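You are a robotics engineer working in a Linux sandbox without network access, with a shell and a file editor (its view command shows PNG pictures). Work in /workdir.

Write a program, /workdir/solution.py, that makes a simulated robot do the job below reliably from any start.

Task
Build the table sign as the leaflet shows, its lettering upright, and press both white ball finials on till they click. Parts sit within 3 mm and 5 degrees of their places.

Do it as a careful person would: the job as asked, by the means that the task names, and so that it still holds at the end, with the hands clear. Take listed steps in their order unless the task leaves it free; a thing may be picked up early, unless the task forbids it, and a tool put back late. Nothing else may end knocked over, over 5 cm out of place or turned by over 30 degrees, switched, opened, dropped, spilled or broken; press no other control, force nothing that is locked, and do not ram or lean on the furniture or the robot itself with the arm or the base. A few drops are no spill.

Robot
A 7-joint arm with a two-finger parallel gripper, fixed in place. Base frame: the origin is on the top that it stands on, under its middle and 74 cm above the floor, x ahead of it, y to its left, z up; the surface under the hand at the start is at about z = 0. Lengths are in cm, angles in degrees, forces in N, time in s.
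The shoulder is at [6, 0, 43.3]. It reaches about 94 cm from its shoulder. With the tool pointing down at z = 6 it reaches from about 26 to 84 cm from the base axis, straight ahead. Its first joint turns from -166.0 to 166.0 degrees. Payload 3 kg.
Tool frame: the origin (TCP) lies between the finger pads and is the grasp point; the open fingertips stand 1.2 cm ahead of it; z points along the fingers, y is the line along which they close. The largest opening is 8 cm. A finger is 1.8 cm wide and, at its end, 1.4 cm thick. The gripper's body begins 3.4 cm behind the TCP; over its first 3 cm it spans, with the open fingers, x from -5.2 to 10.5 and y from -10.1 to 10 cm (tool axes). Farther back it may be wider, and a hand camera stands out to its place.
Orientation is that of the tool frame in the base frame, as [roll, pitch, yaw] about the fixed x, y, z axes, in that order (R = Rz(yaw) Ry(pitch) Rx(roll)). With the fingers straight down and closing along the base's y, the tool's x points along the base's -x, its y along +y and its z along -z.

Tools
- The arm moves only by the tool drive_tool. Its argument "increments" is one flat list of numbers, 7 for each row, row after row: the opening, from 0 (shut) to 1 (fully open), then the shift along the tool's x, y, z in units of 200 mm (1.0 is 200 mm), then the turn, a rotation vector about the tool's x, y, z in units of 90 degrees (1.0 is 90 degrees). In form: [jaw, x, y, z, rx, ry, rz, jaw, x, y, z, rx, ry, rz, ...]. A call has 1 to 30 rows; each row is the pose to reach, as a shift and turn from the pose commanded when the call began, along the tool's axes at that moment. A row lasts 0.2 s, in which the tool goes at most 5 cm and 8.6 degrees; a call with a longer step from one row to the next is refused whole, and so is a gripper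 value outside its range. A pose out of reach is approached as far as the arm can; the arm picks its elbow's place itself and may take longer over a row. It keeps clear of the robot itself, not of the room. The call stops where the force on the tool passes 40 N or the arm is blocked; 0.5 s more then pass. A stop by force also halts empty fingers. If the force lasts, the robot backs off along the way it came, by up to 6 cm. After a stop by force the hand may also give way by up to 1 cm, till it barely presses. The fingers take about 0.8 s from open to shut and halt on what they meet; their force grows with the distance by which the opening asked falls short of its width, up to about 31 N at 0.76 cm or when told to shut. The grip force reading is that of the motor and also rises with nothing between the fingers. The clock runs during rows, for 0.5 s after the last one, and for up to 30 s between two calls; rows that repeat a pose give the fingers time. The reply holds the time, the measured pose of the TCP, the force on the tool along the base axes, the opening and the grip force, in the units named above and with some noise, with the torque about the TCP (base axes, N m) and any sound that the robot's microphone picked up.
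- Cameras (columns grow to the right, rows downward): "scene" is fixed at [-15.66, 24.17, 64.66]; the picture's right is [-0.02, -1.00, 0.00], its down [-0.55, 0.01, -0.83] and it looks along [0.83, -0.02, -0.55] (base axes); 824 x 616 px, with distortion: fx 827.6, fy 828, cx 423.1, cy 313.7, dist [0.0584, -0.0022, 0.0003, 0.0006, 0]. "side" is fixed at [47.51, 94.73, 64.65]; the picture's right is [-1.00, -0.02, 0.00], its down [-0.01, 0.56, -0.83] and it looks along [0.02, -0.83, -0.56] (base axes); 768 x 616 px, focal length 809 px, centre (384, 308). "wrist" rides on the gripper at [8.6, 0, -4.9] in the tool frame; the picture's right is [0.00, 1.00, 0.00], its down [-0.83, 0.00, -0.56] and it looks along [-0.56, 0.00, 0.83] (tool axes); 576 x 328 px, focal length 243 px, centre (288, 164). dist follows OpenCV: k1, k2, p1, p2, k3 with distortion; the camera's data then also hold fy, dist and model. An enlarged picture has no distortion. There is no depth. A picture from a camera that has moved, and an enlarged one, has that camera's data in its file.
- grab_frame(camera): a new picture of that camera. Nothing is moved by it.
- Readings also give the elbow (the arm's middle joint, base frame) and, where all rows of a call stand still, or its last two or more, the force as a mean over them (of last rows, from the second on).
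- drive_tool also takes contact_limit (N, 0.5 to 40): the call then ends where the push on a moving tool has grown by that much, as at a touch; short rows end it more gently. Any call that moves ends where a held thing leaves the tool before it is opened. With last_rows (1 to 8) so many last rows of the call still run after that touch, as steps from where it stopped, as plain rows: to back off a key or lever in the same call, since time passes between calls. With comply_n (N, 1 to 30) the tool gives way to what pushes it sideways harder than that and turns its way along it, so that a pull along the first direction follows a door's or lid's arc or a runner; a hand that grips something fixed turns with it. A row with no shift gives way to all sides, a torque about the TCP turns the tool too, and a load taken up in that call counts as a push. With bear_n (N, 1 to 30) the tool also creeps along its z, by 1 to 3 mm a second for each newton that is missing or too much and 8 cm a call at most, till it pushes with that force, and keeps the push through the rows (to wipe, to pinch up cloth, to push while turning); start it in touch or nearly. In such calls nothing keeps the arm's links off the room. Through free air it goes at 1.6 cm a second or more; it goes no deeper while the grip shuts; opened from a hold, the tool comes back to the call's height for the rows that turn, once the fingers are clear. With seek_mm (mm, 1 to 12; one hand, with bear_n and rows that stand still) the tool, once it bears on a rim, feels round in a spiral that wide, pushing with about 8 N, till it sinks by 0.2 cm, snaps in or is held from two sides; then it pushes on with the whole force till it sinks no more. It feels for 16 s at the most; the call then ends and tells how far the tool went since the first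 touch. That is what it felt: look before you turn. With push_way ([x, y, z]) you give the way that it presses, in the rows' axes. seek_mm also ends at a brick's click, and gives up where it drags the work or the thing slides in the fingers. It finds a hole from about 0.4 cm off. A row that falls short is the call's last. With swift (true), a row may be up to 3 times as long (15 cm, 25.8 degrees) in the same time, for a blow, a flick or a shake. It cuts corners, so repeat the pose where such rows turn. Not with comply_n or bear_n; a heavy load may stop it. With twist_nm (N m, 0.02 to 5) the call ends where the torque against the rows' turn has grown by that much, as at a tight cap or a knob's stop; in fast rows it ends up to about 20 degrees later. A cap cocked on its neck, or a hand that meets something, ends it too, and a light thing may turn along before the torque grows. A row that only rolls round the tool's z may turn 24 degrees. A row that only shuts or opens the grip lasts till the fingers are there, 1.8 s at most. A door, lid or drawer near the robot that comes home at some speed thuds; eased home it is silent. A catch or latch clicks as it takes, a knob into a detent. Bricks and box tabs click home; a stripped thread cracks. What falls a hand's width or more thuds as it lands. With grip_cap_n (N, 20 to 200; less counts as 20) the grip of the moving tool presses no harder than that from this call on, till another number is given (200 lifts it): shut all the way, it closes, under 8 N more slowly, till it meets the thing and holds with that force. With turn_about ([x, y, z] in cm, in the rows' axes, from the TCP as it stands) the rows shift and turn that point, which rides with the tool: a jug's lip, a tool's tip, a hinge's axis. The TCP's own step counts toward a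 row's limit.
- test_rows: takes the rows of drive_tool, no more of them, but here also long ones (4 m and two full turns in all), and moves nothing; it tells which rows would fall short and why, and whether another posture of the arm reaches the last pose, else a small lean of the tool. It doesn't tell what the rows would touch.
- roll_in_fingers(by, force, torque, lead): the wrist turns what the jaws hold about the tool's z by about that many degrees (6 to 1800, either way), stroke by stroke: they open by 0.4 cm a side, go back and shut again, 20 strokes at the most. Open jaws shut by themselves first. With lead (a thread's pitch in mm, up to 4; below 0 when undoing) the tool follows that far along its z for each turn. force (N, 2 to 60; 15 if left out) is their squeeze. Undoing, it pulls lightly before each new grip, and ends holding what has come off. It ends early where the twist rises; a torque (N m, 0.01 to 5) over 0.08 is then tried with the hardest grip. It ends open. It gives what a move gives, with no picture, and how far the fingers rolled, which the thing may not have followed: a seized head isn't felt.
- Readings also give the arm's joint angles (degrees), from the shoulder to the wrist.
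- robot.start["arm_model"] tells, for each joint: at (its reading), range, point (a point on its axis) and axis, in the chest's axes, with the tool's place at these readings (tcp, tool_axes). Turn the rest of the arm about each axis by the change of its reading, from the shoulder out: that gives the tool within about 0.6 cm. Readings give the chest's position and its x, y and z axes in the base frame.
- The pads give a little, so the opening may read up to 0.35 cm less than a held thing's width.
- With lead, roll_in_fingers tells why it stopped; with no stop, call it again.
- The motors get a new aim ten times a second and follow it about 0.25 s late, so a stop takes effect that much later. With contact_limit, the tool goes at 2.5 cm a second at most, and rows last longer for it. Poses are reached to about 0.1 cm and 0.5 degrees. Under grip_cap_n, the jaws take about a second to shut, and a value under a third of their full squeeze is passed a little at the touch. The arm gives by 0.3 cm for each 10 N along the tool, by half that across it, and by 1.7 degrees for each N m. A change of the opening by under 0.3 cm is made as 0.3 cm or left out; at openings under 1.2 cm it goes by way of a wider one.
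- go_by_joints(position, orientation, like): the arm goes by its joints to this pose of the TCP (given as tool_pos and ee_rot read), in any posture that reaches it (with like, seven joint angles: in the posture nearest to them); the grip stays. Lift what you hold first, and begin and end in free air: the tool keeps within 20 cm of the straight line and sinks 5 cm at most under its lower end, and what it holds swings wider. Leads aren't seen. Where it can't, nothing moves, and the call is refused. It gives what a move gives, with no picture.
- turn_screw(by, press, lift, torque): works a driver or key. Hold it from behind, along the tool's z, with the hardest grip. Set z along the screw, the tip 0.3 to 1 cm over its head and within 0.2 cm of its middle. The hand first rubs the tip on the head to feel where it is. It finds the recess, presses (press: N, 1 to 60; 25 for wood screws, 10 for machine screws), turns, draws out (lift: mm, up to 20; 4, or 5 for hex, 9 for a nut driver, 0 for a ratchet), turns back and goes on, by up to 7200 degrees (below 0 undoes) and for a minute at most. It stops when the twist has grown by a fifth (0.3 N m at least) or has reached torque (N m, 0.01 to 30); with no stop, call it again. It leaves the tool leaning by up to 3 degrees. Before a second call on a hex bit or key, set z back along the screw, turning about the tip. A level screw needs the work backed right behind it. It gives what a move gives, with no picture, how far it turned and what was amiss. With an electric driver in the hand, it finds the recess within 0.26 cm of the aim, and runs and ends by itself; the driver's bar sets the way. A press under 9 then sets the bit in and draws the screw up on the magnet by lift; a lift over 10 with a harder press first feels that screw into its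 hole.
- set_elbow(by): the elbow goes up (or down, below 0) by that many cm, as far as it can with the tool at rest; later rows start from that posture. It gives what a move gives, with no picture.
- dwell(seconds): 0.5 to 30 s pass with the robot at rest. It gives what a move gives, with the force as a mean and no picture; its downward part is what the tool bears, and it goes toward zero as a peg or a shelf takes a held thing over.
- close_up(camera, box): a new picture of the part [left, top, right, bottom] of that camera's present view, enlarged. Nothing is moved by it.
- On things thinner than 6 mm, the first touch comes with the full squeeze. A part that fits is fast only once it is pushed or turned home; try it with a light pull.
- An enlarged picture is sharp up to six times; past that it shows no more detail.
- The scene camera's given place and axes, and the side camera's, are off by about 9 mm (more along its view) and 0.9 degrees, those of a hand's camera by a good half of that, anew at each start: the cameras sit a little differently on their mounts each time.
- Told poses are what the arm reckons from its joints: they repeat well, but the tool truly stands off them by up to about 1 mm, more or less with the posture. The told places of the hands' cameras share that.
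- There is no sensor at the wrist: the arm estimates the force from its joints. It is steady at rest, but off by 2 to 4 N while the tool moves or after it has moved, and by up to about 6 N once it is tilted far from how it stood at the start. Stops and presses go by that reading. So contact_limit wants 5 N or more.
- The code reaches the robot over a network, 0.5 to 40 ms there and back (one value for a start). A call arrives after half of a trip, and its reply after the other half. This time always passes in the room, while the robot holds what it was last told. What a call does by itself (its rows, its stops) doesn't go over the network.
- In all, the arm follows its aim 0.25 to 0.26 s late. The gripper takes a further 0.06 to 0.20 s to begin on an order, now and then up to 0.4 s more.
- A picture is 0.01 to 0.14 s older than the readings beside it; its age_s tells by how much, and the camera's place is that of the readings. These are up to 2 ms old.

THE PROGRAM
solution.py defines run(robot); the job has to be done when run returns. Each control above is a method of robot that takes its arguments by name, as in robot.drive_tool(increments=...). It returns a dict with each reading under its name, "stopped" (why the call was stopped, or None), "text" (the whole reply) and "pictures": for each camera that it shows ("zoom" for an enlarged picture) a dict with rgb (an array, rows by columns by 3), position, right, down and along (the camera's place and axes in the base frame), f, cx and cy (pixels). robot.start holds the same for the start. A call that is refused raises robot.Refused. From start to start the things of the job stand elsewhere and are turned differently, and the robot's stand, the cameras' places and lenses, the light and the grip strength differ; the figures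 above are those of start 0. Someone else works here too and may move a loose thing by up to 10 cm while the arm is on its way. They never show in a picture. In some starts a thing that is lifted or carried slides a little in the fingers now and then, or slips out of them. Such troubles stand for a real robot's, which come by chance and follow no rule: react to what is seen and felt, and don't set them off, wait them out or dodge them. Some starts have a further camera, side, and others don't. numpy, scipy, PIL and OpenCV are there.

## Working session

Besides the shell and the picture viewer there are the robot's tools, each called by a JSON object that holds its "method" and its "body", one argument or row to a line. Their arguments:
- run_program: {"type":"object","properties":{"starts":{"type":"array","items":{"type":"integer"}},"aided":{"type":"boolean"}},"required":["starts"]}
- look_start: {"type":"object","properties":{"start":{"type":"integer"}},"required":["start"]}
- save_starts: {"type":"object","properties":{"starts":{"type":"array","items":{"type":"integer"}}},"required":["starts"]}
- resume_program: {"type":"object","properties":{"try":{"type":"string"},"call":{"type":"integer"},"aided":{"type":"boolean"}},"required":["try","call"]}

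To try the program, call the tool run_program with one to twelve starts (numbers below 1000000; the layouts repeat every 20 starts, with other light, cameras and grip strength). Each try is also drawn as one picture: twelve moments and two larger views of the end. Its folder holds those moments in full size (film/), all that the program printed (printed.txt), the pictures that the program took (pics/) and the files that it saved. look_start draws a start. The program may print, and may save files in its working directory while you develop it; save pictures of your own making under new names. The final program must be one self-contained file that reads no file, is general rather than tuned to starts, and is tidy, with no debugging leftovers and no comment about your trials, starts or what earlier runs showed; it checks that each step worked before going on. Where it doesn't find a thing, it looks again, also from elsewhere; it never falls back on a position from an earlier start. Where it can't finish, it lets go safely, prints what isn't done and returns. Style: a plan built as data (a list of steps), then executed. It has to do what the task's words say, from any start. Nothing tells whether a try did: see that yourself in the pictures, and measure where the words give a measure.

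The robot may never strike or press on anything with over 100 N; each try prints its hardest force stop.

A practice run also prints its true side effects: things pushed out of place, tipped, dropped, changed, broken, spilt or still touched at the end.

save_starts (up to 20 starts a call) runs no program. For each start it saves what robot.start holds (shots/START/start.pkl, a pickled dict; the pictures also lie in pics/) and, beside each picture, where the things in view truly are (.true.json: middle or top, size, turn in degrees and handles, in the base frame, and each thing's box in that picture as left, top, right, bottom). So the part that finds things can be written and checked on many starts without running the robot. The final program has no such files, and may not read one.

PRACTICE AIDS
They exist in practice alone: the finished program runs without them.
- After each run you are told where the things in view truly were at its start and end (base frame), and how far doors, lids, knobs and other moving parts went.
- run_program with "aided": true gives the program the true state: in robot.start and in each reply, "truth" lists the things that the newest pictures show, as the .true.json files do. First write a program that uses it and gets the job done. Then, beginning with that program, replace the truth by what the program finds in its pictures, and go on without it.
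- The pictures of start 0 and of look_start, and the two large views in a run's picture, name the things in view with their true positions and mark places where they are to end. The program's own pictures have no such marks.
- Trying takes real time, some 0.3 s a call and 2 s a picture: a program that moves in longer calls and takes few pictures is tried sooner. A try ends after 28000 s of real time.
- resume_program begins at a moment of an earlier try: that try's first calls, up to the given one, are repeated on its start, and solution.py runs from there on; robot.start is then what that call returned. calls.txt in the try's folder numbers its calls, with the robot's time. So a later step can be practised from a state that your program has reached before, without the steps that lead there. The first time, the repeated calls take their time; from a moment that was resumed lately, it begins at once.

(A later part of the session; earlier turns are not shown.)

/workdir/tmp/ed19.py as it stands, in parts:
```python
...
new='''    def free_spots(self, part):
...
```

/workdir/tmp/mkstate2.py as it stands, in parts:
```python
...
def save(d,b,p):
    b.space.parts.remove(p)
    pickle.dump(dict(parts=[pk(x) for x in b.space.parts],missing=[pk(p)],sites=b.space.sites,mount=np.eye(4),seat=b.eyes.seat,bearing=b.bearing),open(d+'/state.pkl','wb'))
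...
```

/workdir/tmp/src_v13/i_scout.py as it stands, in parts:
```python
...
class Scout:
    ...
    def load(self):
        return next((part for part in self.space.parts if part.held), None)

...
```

```bash
cd /workdir && cat src/j_build.py
```

```text
# ---------------------------------------------------------------- taking and putting down

Kind = namedtuple("Kind", "shape opening handle yaws slide host seats tip entry short push")
"""How a part is handled: the fingers' opening round it; the point where they take it, and from which sides;
how far it may slide in them; what takes it, and its places there; its leading point; how far above its place that
meets the host; how far short of its place it may seem to stop; the last push.

The wrist camera sees the board edge-on and tells its depth in the fingers poorly, so that is left to touch.
"""

KINDS = {
    "post": Kind(POST, opening=4.2, handle=(0, 0, 12.1), yaws=range(0, 360, 90), slide=1.3, host="foot",
                 seats=[flat(0, 0, 0, yaw) @ flat(SOCKET_X, 0, FOOT_TOP - TENON) for yaw in (0, 180)],
                 tip=(0, 0, 0), entry=TENON, short=0.7, push=10),
    "board": Kind(BOARD, opening=2.5, handle=(0, 0, 4.3), yaws=(0, 180), slide=3.5, host="foot",
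                  seats=[flat(0, 0, FOOT_TOP + BOARD_REST, yaw) for yaw in (0, 180)],
                  tip=(0, 0, -2), entry=11.0, short=2.2, push=6),
    "finial": Kind(BALL, opening=3.6, handle=(0, 0, BALL_MIDDLE), yaws=range(0, 360, 15), slide=1.3, host="post",
                   seats=[flat(PEG_X, 0, POST_TOP, yaw) for yaw in range(0, 360, 30)],
                   tip=(0, 0, 0), entry=1.0, short=0.7, push=28),
}

FINGERTIPS = box((-0.9, 0.9), (-3.5, 3.5), (1.2,))


def clear_of(floor, tool):
    """The tool's pose, raised as far as the fingertips need to stay off a surface at that height."""
    return raised(tool, max(0.0, floor + 0.25 - lowest(tool, FINGERTIPS)))


def has_fallen(part):
    return lean_of(part.frame) > 15


def slant_of(tool):
    return 180 - lean_of(tool)


def grips_on(part):
    """The tool's poses that close the fingers squarely on a part, each with what it costs to hold it so.

    A finial is taken alike however it lies, and also a little askew, which helps in tight places.
    A fallen post may be taken anywhere along its shaft.
    """
    kind, frame = KINDS[part.name], part.frame
    handles, skews = [(kind.handle, 0)], [(np.eye(4), 0)]
    if part.name == "finial":
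        frame = pose(part.middle() - kind.handle)
        skews += [(skew, 5) for way in (-1, 1) for skew in (pose((0.35 * way, 0, 0)), pose(turn=(5 * way, 0, 0)))]
    if part.name == "post" and has_fallen(part):
        handles += [(kind.handle - UP * lower, lower) for lower in (2, 4, 6, 8)]
    floor = max(0.0, lowest(part.frame, part.shape.corners) - 0.1)
    for (handle, cost), (skew, more), yaw, tilt in itertools.product(handles, skews, kind.yaws, range(-180, 180, 10)):
        tool = frame @ upright_tool(handle, yaw, tilt) @ skew
        if slant_of(tool) < 52:
            tool = clear_of(floor, tool)
            off = carry(inverse(tool) @ frame, handle)
            if abs(off[0]) < 0.55 and off[2] < 0.8:
                yield tool, cost + more + slant_of(tool) ** 2 / 120


def touches_on(post):
    """The tool's poses that set an edge of the shut fingertips on a lying post, each with what it costs to press so."""
    along, tilts = heading(post.frame[:3, 2]), (-45, -30, -15, 15, 30, 45)
    for z, aside, yaw, tilt in itertools.product((3, 5.5, 8, 10, 12.5), (-0.4, 0, 0.4), range(0, 360, 30), tilts):
        top = carry(post.frame, UP * z) + UP + flat(0, 0, 0, along)[:3, 1] * aside
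        tool = upright_tool(top, along + yaw, tilt) @ pose((0.75 * np.sign(tilt), 0, -1.2))
        yield tool, abs(z - 8) / 2 + 5 * abs(aside) + tilt ** 2 / 120


class Handler(Scout):
    """Takes loose parts, puts them down, and finds them again."""

    def ways_to_take(self, part, space):
        """The feasible grips on a part, each after its cost and the part."""
        ways = list(grips_on(part))
        if not ways:
            return []
        tools, costs = zip(*ways)
        costs += space.costs(list(map(space.descent, tools)), KINDS[part.name].opening, part)
        costs += 30 * space.hidden([raised(tool, HOVER) @ self.eyes.seat for tool in tools], part.middle(), part)
        costs += sum(30 * (np.array(tools)[:, :3, 1] @ closing) ** 4 for closing in part.bumps)
        return [(cost, part, inverse(part.frame) @ tool) for cost, tool in zip(costs, tools) if cost < FEASIBLE]

    def places(self, name):
        """The free places for a kind of part: the host and the pose on it."""
        kind = KINDS[name]
        taken = [part.frame[:3, 3] for part in self.named(name) if part.mounted]
        hosts = [host for host in self.named(kind.host) if host in self.sign()]
        return [(host, seat) for host in hosts for seat in kind.seats
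                if all(norm((host.frame @ seat)[:3, 3] - point) > 3 for point in taken)]

    def place_costs(self, name, grips):
        """For each free place and each grip, what it costs to mount the part there."""
        kind, places = KINDS[name], self.places(name)
        costs = []
        for host, group in itertools.groupby(places, key=lambda place: place[0]):
            tools = [host.frame @ seat @ grip for _, seat in group for grip in grips]
            costs.append(self.space.costs([[raised(tool, kind.entry + 3), tool] for tool in tools], kind.opening, host))
        return places, np.concatenate(costs).reshape(len(places), -1)

    def best_way(self, part):
        """The cost, the part and the grip on it that suit both the taking and the mounting best."""
        ways = sorted(self.ways_to_take(part, self.space), key=lambda way: way[0])[:60]
        if not ways:
            return np.inf, part, None
        costs = self.place_costs(part.name, [grip for _, _, grip in ways])[1].min(0) + [way[0] for way in ways]
        return costs.min(), *ways[costs.argmin()][1:]

    def see_loose(self, part):
        """Measures a part from just above it."""
        standing_post = part.name == "post" and not has_fallen(part)
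        views = self.pictures(part, POST.corners, POST_HEAD) if standing_post else self.pictures(part)
        level = on_table(0.25, 0.01 if part.name == "finial" else 1)
        spread = (0.2, 0.2, 0.05, 0.5, 0.5, 1) if has_fallen(part) else level
        seen = self.measure([part], views, spread, 0.6 if standing_post else 0.45)
        turned = seen and standing_post and self.check_groove(part, views[1:])
        part.home = part.frame
        if not seen:
            self.lose(part)
            raise Trouble(f"the {part.name} is not where it was seen")
        if turned:
            raise Trouble("the post's groove faces the other way")

    def see_held(self, part):
        """Measures how a part sits in the fingers, and looks more widely if it has slid in them."""
        self.check_grip()
        if part.name == "post":
            spots, play = (POST.solids[0], POST.solids[1], POST_HEAD), np.array((0.4, 0.03, 0.4, 0.2, 4, 0.3))
        elif part.name == "board":
            near = np.sign(carry(inverse(part.frame), self.eyes.seat[:3, 3])[0])
            spots, play = BOARD_EDGE * (near, 1, 1), np.array((0.4, 0.03, 0.4, 0.2, 4, 0.3))
        else:
            spots, play = (), np.array((0.2, 0.03, 0.2, 0.2, 1, 0.01))

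        def look(slack, spread):
            match = self.compare([part], self.pictures(part, *spots, slack=slack), spread)
            part.frame = match.change @ part.frame
            return match.quality, part.frame

        looks = [look(0.4, play)]
        if looks[0][0] < 0.72:
            look(2, play * (3, 1, 3, 1, 2, 1))
            looks.append(look(0.4, play))
        quality, part.frame = max(looks, key=lambda found: found[0])
        debug("TRUTH", truth(part.name))  # DEBUG
        if quality < 0.55:
            raise Trouble(f"the {part.name} is not seen in the fingers")

    def mind_elbow(self, goal, part):
        """Swings the elbow to its planned place, where the forearm would otherwise have too little room at the goal."""
        hand = self.hand
        planned = self.arm.solve([hand.aim])[0][0]
        gap, planned_gap = self.space.room(self.arm.solve([goal, goal], [hand.joints, planned])[0], hand.opening, part)
        debug("elbow", gap.round(1), planned_gap.round(1))  # DEBUG
        if gap < min(2.0, planned_gap - 0.1):
            self.arrived(hand.swing(hand.aim, planned))

    def take(self, part, grip):
        hand = self.hand
        hand.set_opening(KINDS[part.name].opening)
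        self.travel(raised(part.frame @ grip, HOVER))
        self.mind_elbow(part.frame @ grip, part)
        self.see_loose(part)
        goal = part.frame @ grip
        hand.go(raised(goal, HOVER - 2))
        if not hand.feel(goal):
            part.bumps.append(goal[:3, 1])
            raise Trouble(f"the fingers met something on the way to the {part.name}")
        hand.rest()
        hand.go(goal)
        hand.set_opening(0)
        error = inverse(hand.tool) @ goal
        held = pose(error[:3, 3], turn_of(error) * (0, 1, 0)) @ inverse(grip)
        part.frame, part.held = shifted(held, carry(held, part.shape.middle) * (0, -1, 0)), True
        self.check_grip()
        if not hand.go(raised(hand.aim, 5), 1.0):
            self.check_grip()
            raise Trouble(f"the {part.name} does not come up")
        hand.rest()
        self.see_held(part)
        if norm((part.frame @ grip)[:3, 3]) > KINDS[part.name].slide:
            raise Trouble(f"the {part.name} has slid far in the fingers")

    def let_go(self, opening):
        self.hand.set_opening(opening)
        self.hand.go(raised(self.hand.aim, HOVER), 1.5)
        self.hand.rest()

    def put_down(self, part, place):
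        """Lowers the held part till it bears at a place, and lets go. How it then rests is yet to be seen."""
        tool = clear_of(0.2, place @ inverse(part.frame))
        self.travel(raised(tool, HOVER))
        self.hand.feel(raised(tool, -0.25), 0.3)
        part.home = place
        self.lose(part)
        self.let_go(KINDS[part.name].opening)

    def foreseen(self):
        """The space as it will be when the posts and the board stand in the foot."""
        foot = self.named("foot")[0].frame
        built = [Part(name, KINDS[name].shape, foot @ seat) for name in ("post", "board") for seat in KINDS[name].seats]
        return self.space.changed(self.named("post") + self.named("board"), built)

    def free_spots(self, part):
        """Yields points on the bare table, well within reach and away from everything but the part, the best first."""
        ways = list(itertools.product(range(32, 66, 3), self.bearing + np.arange(-60, 61, 4)))
        points = np.array([self.arm.base + flat(0, 0, 0, bearing)[:3, 0] * radius for radius, bearing in ways])
        fence = self.space.fence()
        gaps = [other.shape.distance(carry(inverse(other.frame), points + 2 * UP))
                for other in self.space.standing() + self.foreseen().standing() if other is not part]
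        gaps = np.min([*gaps, -(points[:, :2] @ fence[:, :2].T + fence[:, 2]).max(1)], axis=0)
        bare = self.bare(points[:, None] + lathe([(radius, 0) for radius in (2, 5, 8, 11)])).mean(2).max(0)
        merit = 2 * np.minimum(gaps, 16) + 60 * bare - np.abs(norm(points - self.arm.base) - 50) / 4
        merit += self.space.chance(len(points)) - norm(points - part.middle()) / 10
        least = merit.max() - 12
        while merit.max() > least:
            point = points[merit.argmax()]
            debug("free spot", point.round(), gaps[merit.argmax()], bare[merit.argmax()])  # DEBUG
            merit[norm(points - point) < 6] = least
            yield point

    def way_aside(self, part, point):
        """The cost, the grip on a part and the tool's pose at a point that leave it there as upright as the hand can.

        What cannot be stood up from where it lies is laid on its side.
        """
        slants = range(-90, 91, 10) if has_fallen(part) else range(-20, 21, 10)
        tools = [upright_tool(point, yaw, tilt) for yaw in range(0, 360, 30) for tilt in slants]

        @functools.lru_cache(None)
        def costs_at(height):
            runs = [[raised(tool, height + HOVER), raised(tool, height)] for tool in tools]
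            return self.space.costs(runs, KINDS[part.name].opening, part)

        @functools.lru_cache(None)
        def cost_after(yaw):
            return min(self.best_way(Part(part.name, part.shape, flat(*point, yaw)))[0], FEASIBLE)

        ways = []
        for cost, _, grip in self.ways_to_take(part, self.space):
            leans = np.array([lean_of(tool @ inverse(grip)) for tool in tools])
            if part.name == "post":
                costs = np.where(np.abs(leans - 90) < 5, costs_at(1.7) + FEASIBLE, np.inf)
                for k in np.flatnonzero(leans < 5):
                    yaw = round(heading((tools[k] @ inverse(grip))[:3, 0]) / 30) * 30
                    costs[k] = costs_at(round(grip[2, 3]))[k] + cost_after(yaw)
            else:
                costs = costs_at(1.7) + np.where(leans < 34, leans, FEASIBLE + np.abs(leans - 85))
            ways.append((cost + costs.min(), grip, tools[costs.argmin()]))
        return min(ways, key=lambda way: way[0], default=(np.inf, None, None))

    def plan_aside(self, part):
        """The grip and the tool's pose for the first free spot where a part can be stood up, else for the easiest."""
        ways = []
        for point in itertools.islice(self.free_spots(part), 4):
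            self.space.sites.append(point[:2])
            ways.append(self.way_aside(part, point))
            if ways[-1][0] < FEASIBLE:
                break
        cost, grip, tool = min(ways, key=lambda way: way[0])
        if cost > 3 * FEASIBLE:
            raise Trouble(f"the hand has no room to move the {part.name}")
        debug("set aside", round(cost), "pick slant", round(180 - lean_of(part.frame @ grip)), "handle %.1f" % grip[2, 3], "put slant", round(180 - lean_of(tool)), "lean", round(lean_of(part.frame)), "->", round(lean_of(tool @ inverse(grip))))  # DEBUG
        return grip, tool

    def set_aside(self, part):
        grip, tool = self.plan_aside(part)
        self.take(part, grip)
        place = tool @ part.frame
        place = levelled(place) if lean_of(place) < 15 else place
        centring = (tool[:3, 3] - carry(place, part.shape.middle)) * (1, 1, 0)
        self.put_down(part, shifted(place, centring - UP * lowest(place, part.shape.corners)))
        self.find_missing()

    def slides(self, post):
        """Shifts along the bare table that take a lying post past everything, each after its cost; the best first."""
        shifts = lathe([(length, 0) for length in (4, 8, 12)])
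        core = carry(post.frame, np.linspace(0.5, PEG_TOP - 0.5, 12)[:, None] * UP)
        swept = core + shifts[:, None, None] * np.linspace(0, 1, 13)[:, None, None]
        gaps = np.min([other.shape.distance(carry(inverse(other.frame), swept)).min(-1)
                       for other in self.space.standing() if other is not post], axis=0)
        bare = self.bare(swept[:, -1] * (1, 1, 0)).mean(2).max(0)
        far = np.abs(norm(post.middle() + shifts - self.arm.base) - 50)
        costs = 3 * np.maximum(8 - gaps[:, -1], 0) + 60 * (1 - bare) + 2 * np.maximum(far - 12, 0) + norm(shifts) / 2
        costs += self.space.chance(len(shifts))
        free = gaps.min(1) > np.minimum(gaps[:, 0] - 0.1, 1.5)
        return sorted(zip(costs[free], shifts[free]), key=lambda slide: slide[0])

    def plan_drag(self, post):
        """The tool's pose and the shift that drag a lying post toward where the fingers get round it, or None."""
        tools, costs = map(np.array, zip(*touches_on(post)))
        costs += self.space.costs(list(map(self.space.descent, tools)), 0, post)
        best = [k for k in np.argsort(costs)[:40] if costs[k] < FEASIBLE]
        plans = []
        for cost, shift in self.slides(post) if best else ():
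            runs = [[shifted(tools[k], shift * share) for share in (0.25, 0.5, 0.75, 1)] for k in best]
            runs = [[*run, raised(run[-1], HOVER)] for run in runs]
            totals = costs[best] + self.space.costs(runs, 0, post)
            if totals.min() < FEASIBLE:
                there = Part(post.name, post.shape, shifted(post.frame, shift))
                ways = self.ways_to_take(there, self.space.changed([post], [there]))
                gripping = min((way[0] for way in ways), default=FEASIBLE)
                plans.append((cost + totals.min() + gripping, tools[best[totals.argmin()]], shift))
                if gripping < 15 or len(plans) > 12:
                    break
        return min(plans, key=lambda plan: plan[0])[1:] if plans else None

    def drag(self, post, tool, shift):
        """Presses lightly on a lying post with the shut fingertips and slides it along the table."""
        hand = self.hand
        hand.set_opening(0)
        self.travel(raised(tool, HOVER))
        self.mind_elbow(tool, post)
        hand.go(raised(tool, 2))
        if not hand.feel(raised(tool, -0.8), 0.3):
            start = hand.tool
            hand.go(raised(start, -0.2))
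            hand.go(shifted(hand.aim, shift), 0.5, contact_limit=20)
            debug("dragged", shift.round(1), (hand.tool - start)[:3, 3].round(2), hand.force, (start - tool)[:3, 3].round(2))  # DEBUG
            post.frame = shifted(post.frame, (hand.tool - start)[:3, 3] * (1, 1, 0))
        post.home = post.frame
        self.lose(post)
        self.let_go(0)
        self.find_missing()
        self.space.widen()

    def help_up(self, part):
        """Takes a fallen part a step nearer to standing. Tells whether the hand had room for that.

        A post is dragged where the fingers do not get round it, and also every other time if lifting it fails.
        """
        part.tries += 1
        ways = self.ways_to_take(part, self.space)
        plan = part.name == "post" and (not ways or part.tries % 2 == 0) and self.plan_drag(part)
        if plan:
            self.drag(part, *plan)
        elif ways:
            self.set_aside(part)
        return bool(plan or ways)

    def in_place(self, part):
        """Whether a part sits at a place that is free. A finial counts from when it is on its peg."""
        offsets = [inverse(host.frame @ seat) @ part.frame for host, seat in self.places(part.name)]
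        if part.name == "finial":
            return any(norm(offset[:3, 3]) < 0.7 for offset in offsets)
        return any(norm(carry(offset, part.shape.middle) - part.shape.middle) < 0.3 and norm(turn_of(offset)) < 5
                   for offset in offsets)

    def find_missing(self):
        """Finds each part that was moved, was put down or has slipped from the fingers."""
        while self.missing:
            part = self.missing[0]
            self.hand.set_opening(MAX_OPENING if part.name == "board" else KINDS[part.name].opening)
            seats = [host.frame @ seat for host, seat in self.places(part.name)]
            distinct = {tuple(seat[:2, 3].round()): seat for seat in seats}
            likely = list(distinct.values()) + ([] if part.name == "finial" else [part.home])
            if not any(self.examine(part, guesses) for guesses in self.leads(part, likely)):
                raise Trouble(f"the {part.name} could not be found again")
            part.frame = raised(part.frame, max(0.0, -lowest(part.frame, part.shape.corners)))
            if part.name == "finial" and lean_of(part.frame) < 25:
                part.frame = flat(*part.middle()[:2], part.frame[2, 3] if part.frame[2, 3] > 1 else 0)
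            part.mounted = self.in_place(part)
            self.space.parts.append(self.missing.pop(0))

    def recover(self):
        """After a setback: puts back what the hand holds, and looks for what has gone astray."""
        self.rise(self.hand.tool[2, 3] + 3)
        self.space.widen()
        if self.load():
            self.put_down(self.load(), self.load().home)
        self.find_missing()
        self.space.widen()

    def withdraw(self):
        """Sets down whatever the hand still holds, right where it is, and takes the hand away."""
        if self.load():
            self.hand.feel(raised(self.hand.aim, 1.5 - self.hand.aim[2, 3]))
            self.let_go(KINDS[self.load().name].opening)
        self.rise(SIDE_VIEW_HEIGHT)


# ---------------------------------------------------------------- building

class Builder(Handler):
    """Mounts the parts."""

    def make_room(self):
        """Moves each finial aside that the hand could hardly get at once the sign stands."""
        for ball in self.named("finial"):
            now, later = (min((way[0] for way in self.ways_to_take(ball, space)), default=FEASIBLE)
                          for space in (self.space, self.foreseen()))
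            debug("room for ball", show(ball.frame), now, later)  # DEBUG
            if later > max(15, now + 5):
                self.set_aside(ball)

    def see_sign(self, spread):
        sign = self.sign()
        seen = self.measure(sign, self.pictures(sign[0]), spread, 0.6 if len(sign) < 4 else 0.45)
        debug("TRUTH", truth("foot"))  # DEBUG
        return seen

    def bring(self, part):
        """Carries the held part to high above a free place, and returns that."""
        for _ in range(3):
            places, costs = self.place_costs(part.name, [inverse(part.frame)])
            if costs.min() > FEASIBLE:
                raise Trouble(f"the hand has no room to mount the {part.name}")
            host, seat = places[costs.argmin()]
            place = host.frame @ seat
            self.travel(raised(place, 20 - lowest(place, part.shape.corners)) @ inverse(part.frame))
            self.see_held(part)
            if self.see_sign(on_table(0.5, 1.5)):
                return host, seat
            self.find_sign()
        raise Trouble("the foot is not where it was seen")

    def line_up(self, part, host, seat):
        """Takes the held part to just short of its host, and measures both from there."""
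        hand = self.hand
        free = hand.feel(raised(host.frame @ seat, KINDS[part.name].entry + 1.3) @ inverse(part.frame))
        if not free:
            hand.go(raised(hand.aim, 1.5))
        hand.rest()
        self.see_held(part)
        if not self.see_sign(on_table(0.2, 0.5)):
            raise Trouble("the foot is not where it was seen")
        if host.mounted and not self.measure([host], self.pictures(host, POST_HEAD, slack=0.4), on_table(0.15, 0.5)):
            raise Trouble("the peg is not seen")

    def lower(self, part, place, height, step):
        """Lowers the held part without turning it, steering its leading point to the height above its place."""
        hand, tip = self.hand, KINDS[part.name].tip
        hand.aim = hand.tool
        way = carry(raised(place, height), tip) - carry(part.at(hand.tool), tip)
        free = hand.feel(shifted(hand.aim, way), step)
        self.check_grip()
        debug("lower to", height, "free", free, "left", np.round(carry(part.at(hand.tool), tip) - carry(place, tip), 2), np.round(turn_of(inverse(place) @ part.at(hand.tool)), 1))  # DEBUG
        return free

    def press(self, force):
        """Pushes the held part down till it clicks or bears the force, and eases off.

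        The arm gives sideways under load, which would lean the posts, so each short stroke steers against that.
        """
        hand = self.hand
        start, clicks, idle = hand.tool, hand.clicks, hand.force[2]
        for _ in range(8):
            hand.go(shifted(hand.aim, (start - hand.tool)[:3, 3] * (1, 1, 0) - 0.2 * UP), 0.1)
            debug("stroke", (hand.tool - start)[:3, 3].round(2), hand.force[2], hand.clicks)  # DEBUG
            if hand.clicks > clicks or hand.force[2] - idle > force:
                break
        hand.go(raised(start, (hand.tool - start)[2, 3]), 0.15)
        debug("eased", (hand.tool - start)[:3, 3].round(2), hand.force[2], hand.clicks)  # DEBUG

    def insert(self, part, place):
        """Lowers the held part by feel and pushes it home. Tells whether it went in; if not, it is lifted off."""
        hand, kind = self.hand, KINDS[part.name]
        hand.go(raised(place, kind.entry + 1.0) @ inverse(part.frame))
        hand.rest()
        for height in (kind.entry + 0.6, kind.entry + 0.25, *np.arange(kind.entry - 0.5, 0.6, -1.5), -0.8):
            if not self.lower(part, place, height, 0.15 if abs(height - kind.entry) < 1 else 0.3):
                break
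        entered = (part.at(hand.tool) - place)[2, 3] < kind.short
        if entered:
            self.press(kind.push)
        else:
            hand.go(raised(hand.aim, 0.5))
        return entered

    def mount(self, part):
        kind = KINDS[part.name]
        host, seat = self.bring(part)
        for aside in ((0, 0), (0, 0), (0.1, 0), (-0.1, 0), (0, 0.1), (0, -0.1)):
            self.line_up(part, host, seat)
            if self.insert(part, host.frame @ seat @ flat(*aside)):
                break
        else:
            raise Trouble(f"the {part.name} does not go in")
        part.frame, part.held = host.frame @ seat, False
        self.let_go(kind.opening)
        seen = self.measure([part], self.pictures(part), (0.2, 0.2, 0.05, 0.01, 0.01, 0.5))
        debug("TRUTH", truth(part.name))  # DEBUG
        part.mounted = seen and self.in_place(part)
        if not part.mounted:
            self.lose(part)
            raise Trouble(f"the {part.name} is not seen in its place")

    def add(self, name, count):
        """Mounts parts of a kind till so many are on the sign. A fallen or awkward one is first stood up elsewhere."""
        for _ in range(10):
            loose = [part for part in self.named(name) if not part.mounted]
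            if len(self.named(name)) - len(loose) >= count:
                return
            if name != "board" and any(self.help_up(part) for part in loose if has_fallen(part)):
                continue
            cost, part, grip = min(map(self.best_way, loose), key=lambda way: way[0])
            debug("best grip", name, round(cost, 1), grip is not None and show(grip))  # DEBUG
            if cost < 2 * FEASIBLE:
                self.take(part, grip)
                self.mount(part)
            elif name == "board":
                raise Trouble("the hand cannot get at the board where it lies")
            else:
                self.set_aside(part)
        raise Trouble(f"the {name} does not stay upright")

    def click_home(self, count):
        """Unless so many finials have clicked, presses on those on the pegs with the shut fingertips."""
        hand = self.hand
        for ball in [part for part in self.named("finial") if part.mounted]:
            if hand.clicks >= count:
                return
            top = carry(ball.frame, UP * BALL_TOP)
            tools = [upright_tool(top, yaw, tilt) @ pose(-1.2 * UP)
                     for yaw in range(0, 360, 30) for tilt in (-10, 0, 10)]
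            costs = self.space.costs([[raised(tool, HOVER), tool] for tool in tools], 0, ball)
            tool = tools[np.argmin(costs + [slant_of(tool) for tool in tools])]
            hand.set_opening(0)
            self.travel(raised(tool, HOVER))
            hand.feel(raised(tool, -1.5), 0.2)
            self.press(KINDS["finial"].push)
            self.let_go(KINDS["finial"].opening)
        if hand.clicks < count:
            raise Trouble("no click was heard")

    def inspect(self):
        """Looks at the whole sign from three sides."""
        sign = self.sign()
        points = np.vstack([carry(part.frame, part.shape.corners) for part in sign])
        views = self.around(points.mean(0), lambda: self.eyes.close(points, 1))
        self.register(sign, views)
        if not all(self.compare([part], views, (0.15, 0.15, 0.15, 1, 1, 1)).quality > 0.5 for part in sign):
            raise Trouble("not all parts are seen in their places")


# ---------------------------------------------------------------- the plan

Step = namedtuple("Step", "goal action arguments", defaults=[()])

PLAN = [
    Step("find the foot, the posts and the board", Builder.survey),
    Step("find the finials", Builder.find_finials),
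    Step("find the wall behind the table", Builder.find_wall),
    Step("keep the finials within reach", Builder.make_room),
    Step("stand the first post in the foot", Builder.add, ("post", 1)),
    Step("stand the second post in the foot", Builder.add, ("post", 2)),
    Step("slide the board down the grooves", Builder.add, ("board", 1)),
    Step("put the first finial on", Builder.add, ("finial", 1)),
    Step("have the first finial click home", Builder.click_home, (1,)),
    Step("put the second finial on", Builder.add, ("finial", 2)),
    Step("have the second finial click home", Builder.click_home, (2,)),
    Step("check the finished sign", Builder.inspect),
]
ATTEMPTS = 15


def carry_out(builder, step, failures):
    """Tries a step, and after a setback again. Tells whether it worked."""
    for attempt in range(ATTEMPTS):
        builder.space.setbacks = min(attempt, 5)
        try:
            if attempt:
                builder.recover()
            step.action(builder, *step.arguments)
            return True
        except failures as trouble:
            print(f"Setback while trying to {step.goal}: {trouble}.")
            debug("TROUBLE", trouble, truth("", "scene"), truth("", "wrist"))  # DEBUG
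    return False


def run(robot):
    start_debug(robot)  # DEBUG
    builder, undone = Builder(robot), list(PLAN)
    try:
        while undone and carry_out(builder, undone[0], (Trouble, robot.Refused)):
            undone.pop(0)
            debug("=====", undone[0].goal if undone else "end", truth("", "scene"))  # DEBUG
    finally:
        builder.withdraw()
        print("Not done: " + "; ".join(step.goal for step in undone) + "." if undone else "The sign is built.")
    save_log()  # DEBUG
```

```bash
cd /workdir && python3 - <<'E'
import json,glob,os
from PIL import Image
fs=sorted(glob.glob('runs/061_start629/pics/*.png'))[-6:]
ims=[Image.open(f).convert('RGB') for f in fs]
for f,i in zip(fs,ims):
    j=json.load(open(f[:-4]+'.json')); print(f,i.size,{k:j[k] for k in j if k in('position','along','t','camera','age_s')})
W=Image.new('RGB',(1800,1000))
for k,i in enumerate(ims):
    i.thumbnail((600,500)); W.paste(i,((k%3)*600,(k//3)*500))
W.save('tmp/v629.png')
E
cat src/h_space.py
```

```text
runs/061_start629/pics/518_zoom.png (576, 328) {'position': [40.44, 15.24, 27.89], 'along': [0.0734, 0.4023, -0.9125], 'age_s': 0.027}
runs/061_start629/pics/521_zoom.png (576, 328) {'position': [40.4, 15.4, 25.37], 'along': [0.0773, 0.3917, -0.9169], 'age_s': 0.043}
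runs/061_start629/pics/522_zoom.png (576, 328) {'position': [40.4, 15.4, 25.37], 'along': [0.0772, 0.3918, -0.9169], 'age_s': 0.022}
runs/061_start629/pics/523_zoom.png (576, 328) {'position': [40.4, 15.4, 25.37], 'along': [0.0772, 0.3917, -0.9169], 'age_s': 0.049}
runs/061_start629/pics/536_zoom.png (576, 328) {'position': [40.33, 15.35, 29.0], 'along': [0.0765, 0.3856, -0.9195], 'age_s': 0.047}
runs/061_start629/pics/545_zoom.png (576, 328) {'position': [45.82, 12.54, 13.92], 'along': [0.1032, -0.3941, -0.9132], 'age_s': 0.038}


# ---------------------------------------------------------------- finding room for the arm

HOVER = 6.0


def upright_tool(position, yaw, tilt=0.0):
    """Fingers down, the camera toward yaw; a tilt swings the fingers toward the camera's side."""
    return flat(*position, yaw) @ pose(turn=(180, 0, 0)) @ pose(turn=(0, tilt, 0))


def between(stops, step):
    """Postures from the first stop through all others, at most step degrees apart."""
    stops = np.array(stops, float)
    return np.vstack([np.linspace(a, b, int(np.abs(b - a).max() / step) + 2)[1:] for a, b in zip(stops, stops[1:])])


def balls_of(part):
    """A held part as balls in the tool frame."""
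    points = part.shape.points[::max(1, len(part.shape.points) // 60)]
    return np.c_[carry(part.frame, points), np.full(len(points), 0.3)]


class Space:
    """Knows what stands where, and how much room a posture leaves."""

    MARGIN = 17.0

    def __init__(self, arm):
        self.arm = arm
        self.parts = [Part("plinth", PLINTH, np.eye(4)), Part("mast", MAST, np.eye(4))]
        self.sites, self.walls = [], []
        self.random, self.setbacks = np.random.default_rng(0), 0

    def standing(self):
        return [part for part in self.parts if not part.held]

    def changed(self, gone, come):
        """The space as it would be with some parts gone and others in it."""
        space = copy.copy(self)
        space.parts = [part for part in self.parts if part not in gone] + come
        return space

    def fence(self):
        """The lines that the arm stays within: short of known walls, and near the robot and the places of the job."""
        ring = lathe([(self.MARGIN, 0)])[:, :2]
        sites = np.vstack([self.arm.base[:2] + 0.7 * ring, *self.sites])
        return np.vstack([ConvexHull((sites[:, None] + ring).reshape(-1, 2)).equations, *self.walls])

    def widen(self):
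        """Takes in the places where parts now lie, a little more of them after each setback."""
        middle = np.mean(self.sites, axis=0)
        points = [(part.home if part.held else part.frame)[:2, 3] for part in self.parts if part.name in KINDS]
        self.sites += [point + (6 - 2 * self.setbacks) * unit(middle - point) for point in points]

    def room(self, joints, opening, target=None, load=None):
        """The least gap in each posture. The fingers may touch the target."""
        tools, points, axes = self.arm.chain(joints)
        balls = hand_balls(opening) if load is None else np.vstack([hand_balls(opening), balls_of(load)])
        centres = np.einsum("nij,bj->nbi", tools[:, :3, :3], balls[:, :3]) + tools[:, None, :3, 3]
        forearm = [(0, 0), (0.25, 0), (0.5, 0), (0, 6), (0.2, 5)]
        links = [points[:, 4] + share * (points[:, 3] - points[:, 4]) + bow * axes[:, 5] for share, bow in forearm]
        links.append(tools[:, :3, 3] - 22 * tools[:, :3, 2])
        centres = np.concatenate([centres, np.stack(links, axis=1)], axis=1)
        radii = np.r_[balls[:, 3], np.full(len(links), 7.7)]
        bulky = np.r_[(balls[:, 2] < -4) & (balls[:, 3] > 1), np.ones(len(links), bool)]
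        fence = self.fence()
        gaps = np.minimum(centres[..., 2], -(centres[..., :2] @ fence[:, :2].T + fence[:, 2]).max(-1)) - radii
        if target is not None:
            gaps[:, ~bulky] = np.inf
        for part in self.standing():
            local = carry(inverse(part.frame), centres)
            near = (norm(local - part.shape.middle) - radii < part.shape.radius + 4) & (bulky | (part is not target))
            gaps[near] = np.minimum(gaps[near], part.shape.distance(local[near]) - (near * radii)[near])
        return gaps.min(1)

    def descent(self, tool):
        """The poses on the way down to a low pose."""
        above = raised(tool, HOVER)
        return [*self.arm.lifts(above, above[2, 3] + 14)[1::-1], above, tool]

    def chance(self, count):
        """Small random costs after setbacks, so that a way that failed is not chosen again and again."""
        return self.random.uniform(0, 3 * self.setbacks, count)

    def costs(self, tools, opening, target=None):
        """A cost for each of some short runs of tool poses. After setbacks, tighter ones count as feasible."""
        total, joints = np.zeros(len(tools)), None
        for poses in np.swapaxes(tools, 0, 1):
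            joints, miss = self.arm.solve(poses, joints)
            cost = self.arm.strain(joints, miss)
            fine = cost < 1000
            gap = self.room(joints[fine], opening, target) if fine.any() else np.zeros(0)
            cost[fine] += 8 * np.maximum(1 - gap / 3, 0) ** 2 + np.where(gap < 0.25 - 0.07 * self.setbacks, 500, 0)
            total = np.maximum(total, cost)
        return total + self.chance(len(total))

    def hidden(self, cameras, point, target=None):
        """From which of the camera poses other things hide the point."""
        others = [part for part in self.standing() if part is not target]
        return blocked(point, np.array(cameras)[:, :3, 3], others)

    def ascent(self, joints, tool, height):
        """Postures that take the tool up to the height."""
        lifts = self.arm.lifts(tool, height)
        return [joints, *(self.arm.solve(lifts, joints)[0] if lifts else ())]

    def chord(self, one, two):
        """Postures between two others that keep the tool on a straight line."""
        joints = np.linspace(one, two, 5)
        tools = self.arm.chain(joints)[0]
        tools[:, :3, 3] = np.linspace(tools[0, :3, 3], tools[-1, :3, 3], 5)
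        return list(self.arm.solve(tools, joints)[0][1:-1])

    def route(self, start, tool, goal, opening, load):
        """Postures that lead from start over everything in between, and those that then lead down to the goal."""
        end, _ = self.arm.solve([goal])
        hang = 1.5 if load is None else max(1.5, tool[2, 3] - lowest(load.at(tool), load.shape.corners))
        near = norm(goal[:2, 3] - tool[:2, 3]) < 4 and np.abs(end[0] - start).max() < 60
        best = None
        for level, straight in itertools.product(([0] if near else []) + [20, 25, 30, 36], (False, True)):
            out, back = self.ascent(start, tool, level + hang), self.ascent(end[0], goal, level + hang)
            stops = out + (self.chord(out[-1], back[-1]) if straight else [])
            gaps = self.room(np.vstack([start, between(stops + back[::-1], 2)]), opening, load=load)
            lack = min(2.5, gaps[0] - 0.3, gaps[-1] - 0.3) - gaps.min()
            if best is None or lack < best[0]:
                best = lack, gaps.min(), (stops + back[-1:], back[-1:] + back[::-1])
            if lack <= 0:
                break
        debug("route level", level, "lack %.1f gap %.1f" % best[:2], end.round().tolist())  # DEBUG
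        return best[2] if best[0] <= 0 or best[1] >= 0.5 else None


def thinned(path, step):
    """Keeps poses of a dense path about a step apart, closer together in turns and at both ends."""
    moves = [inverse(a) @ b for a, b in zip(path, path[1:])]
    lengths = [max(norm(move[:3, 3]) / step, norm(turn_of(move)) / 6.8) for move in moves]
    marks = np.r_[0, np.cumsum(lengths) + 1e-6 * np.arange(1, len(path))]
    count = int(np.ceil(marks[-1])) + 2
    speeds = np.minimum(1, 0.4 * np.minimum(np.arange(1, count + 1), np.arange(count, 0, -1)))
    poses = []
    for index in np.interp(np.cumsum(speeds) / speeds.sum() * marks[-1], marks, np.arange(len(path))):
        k = min(int(index), len(path) - 2)
        poses.append(path[k] @ pose(moves[k][:3, 3] * (index - k), turn_of(moves[k]) * (index - k)))
    return poses
```

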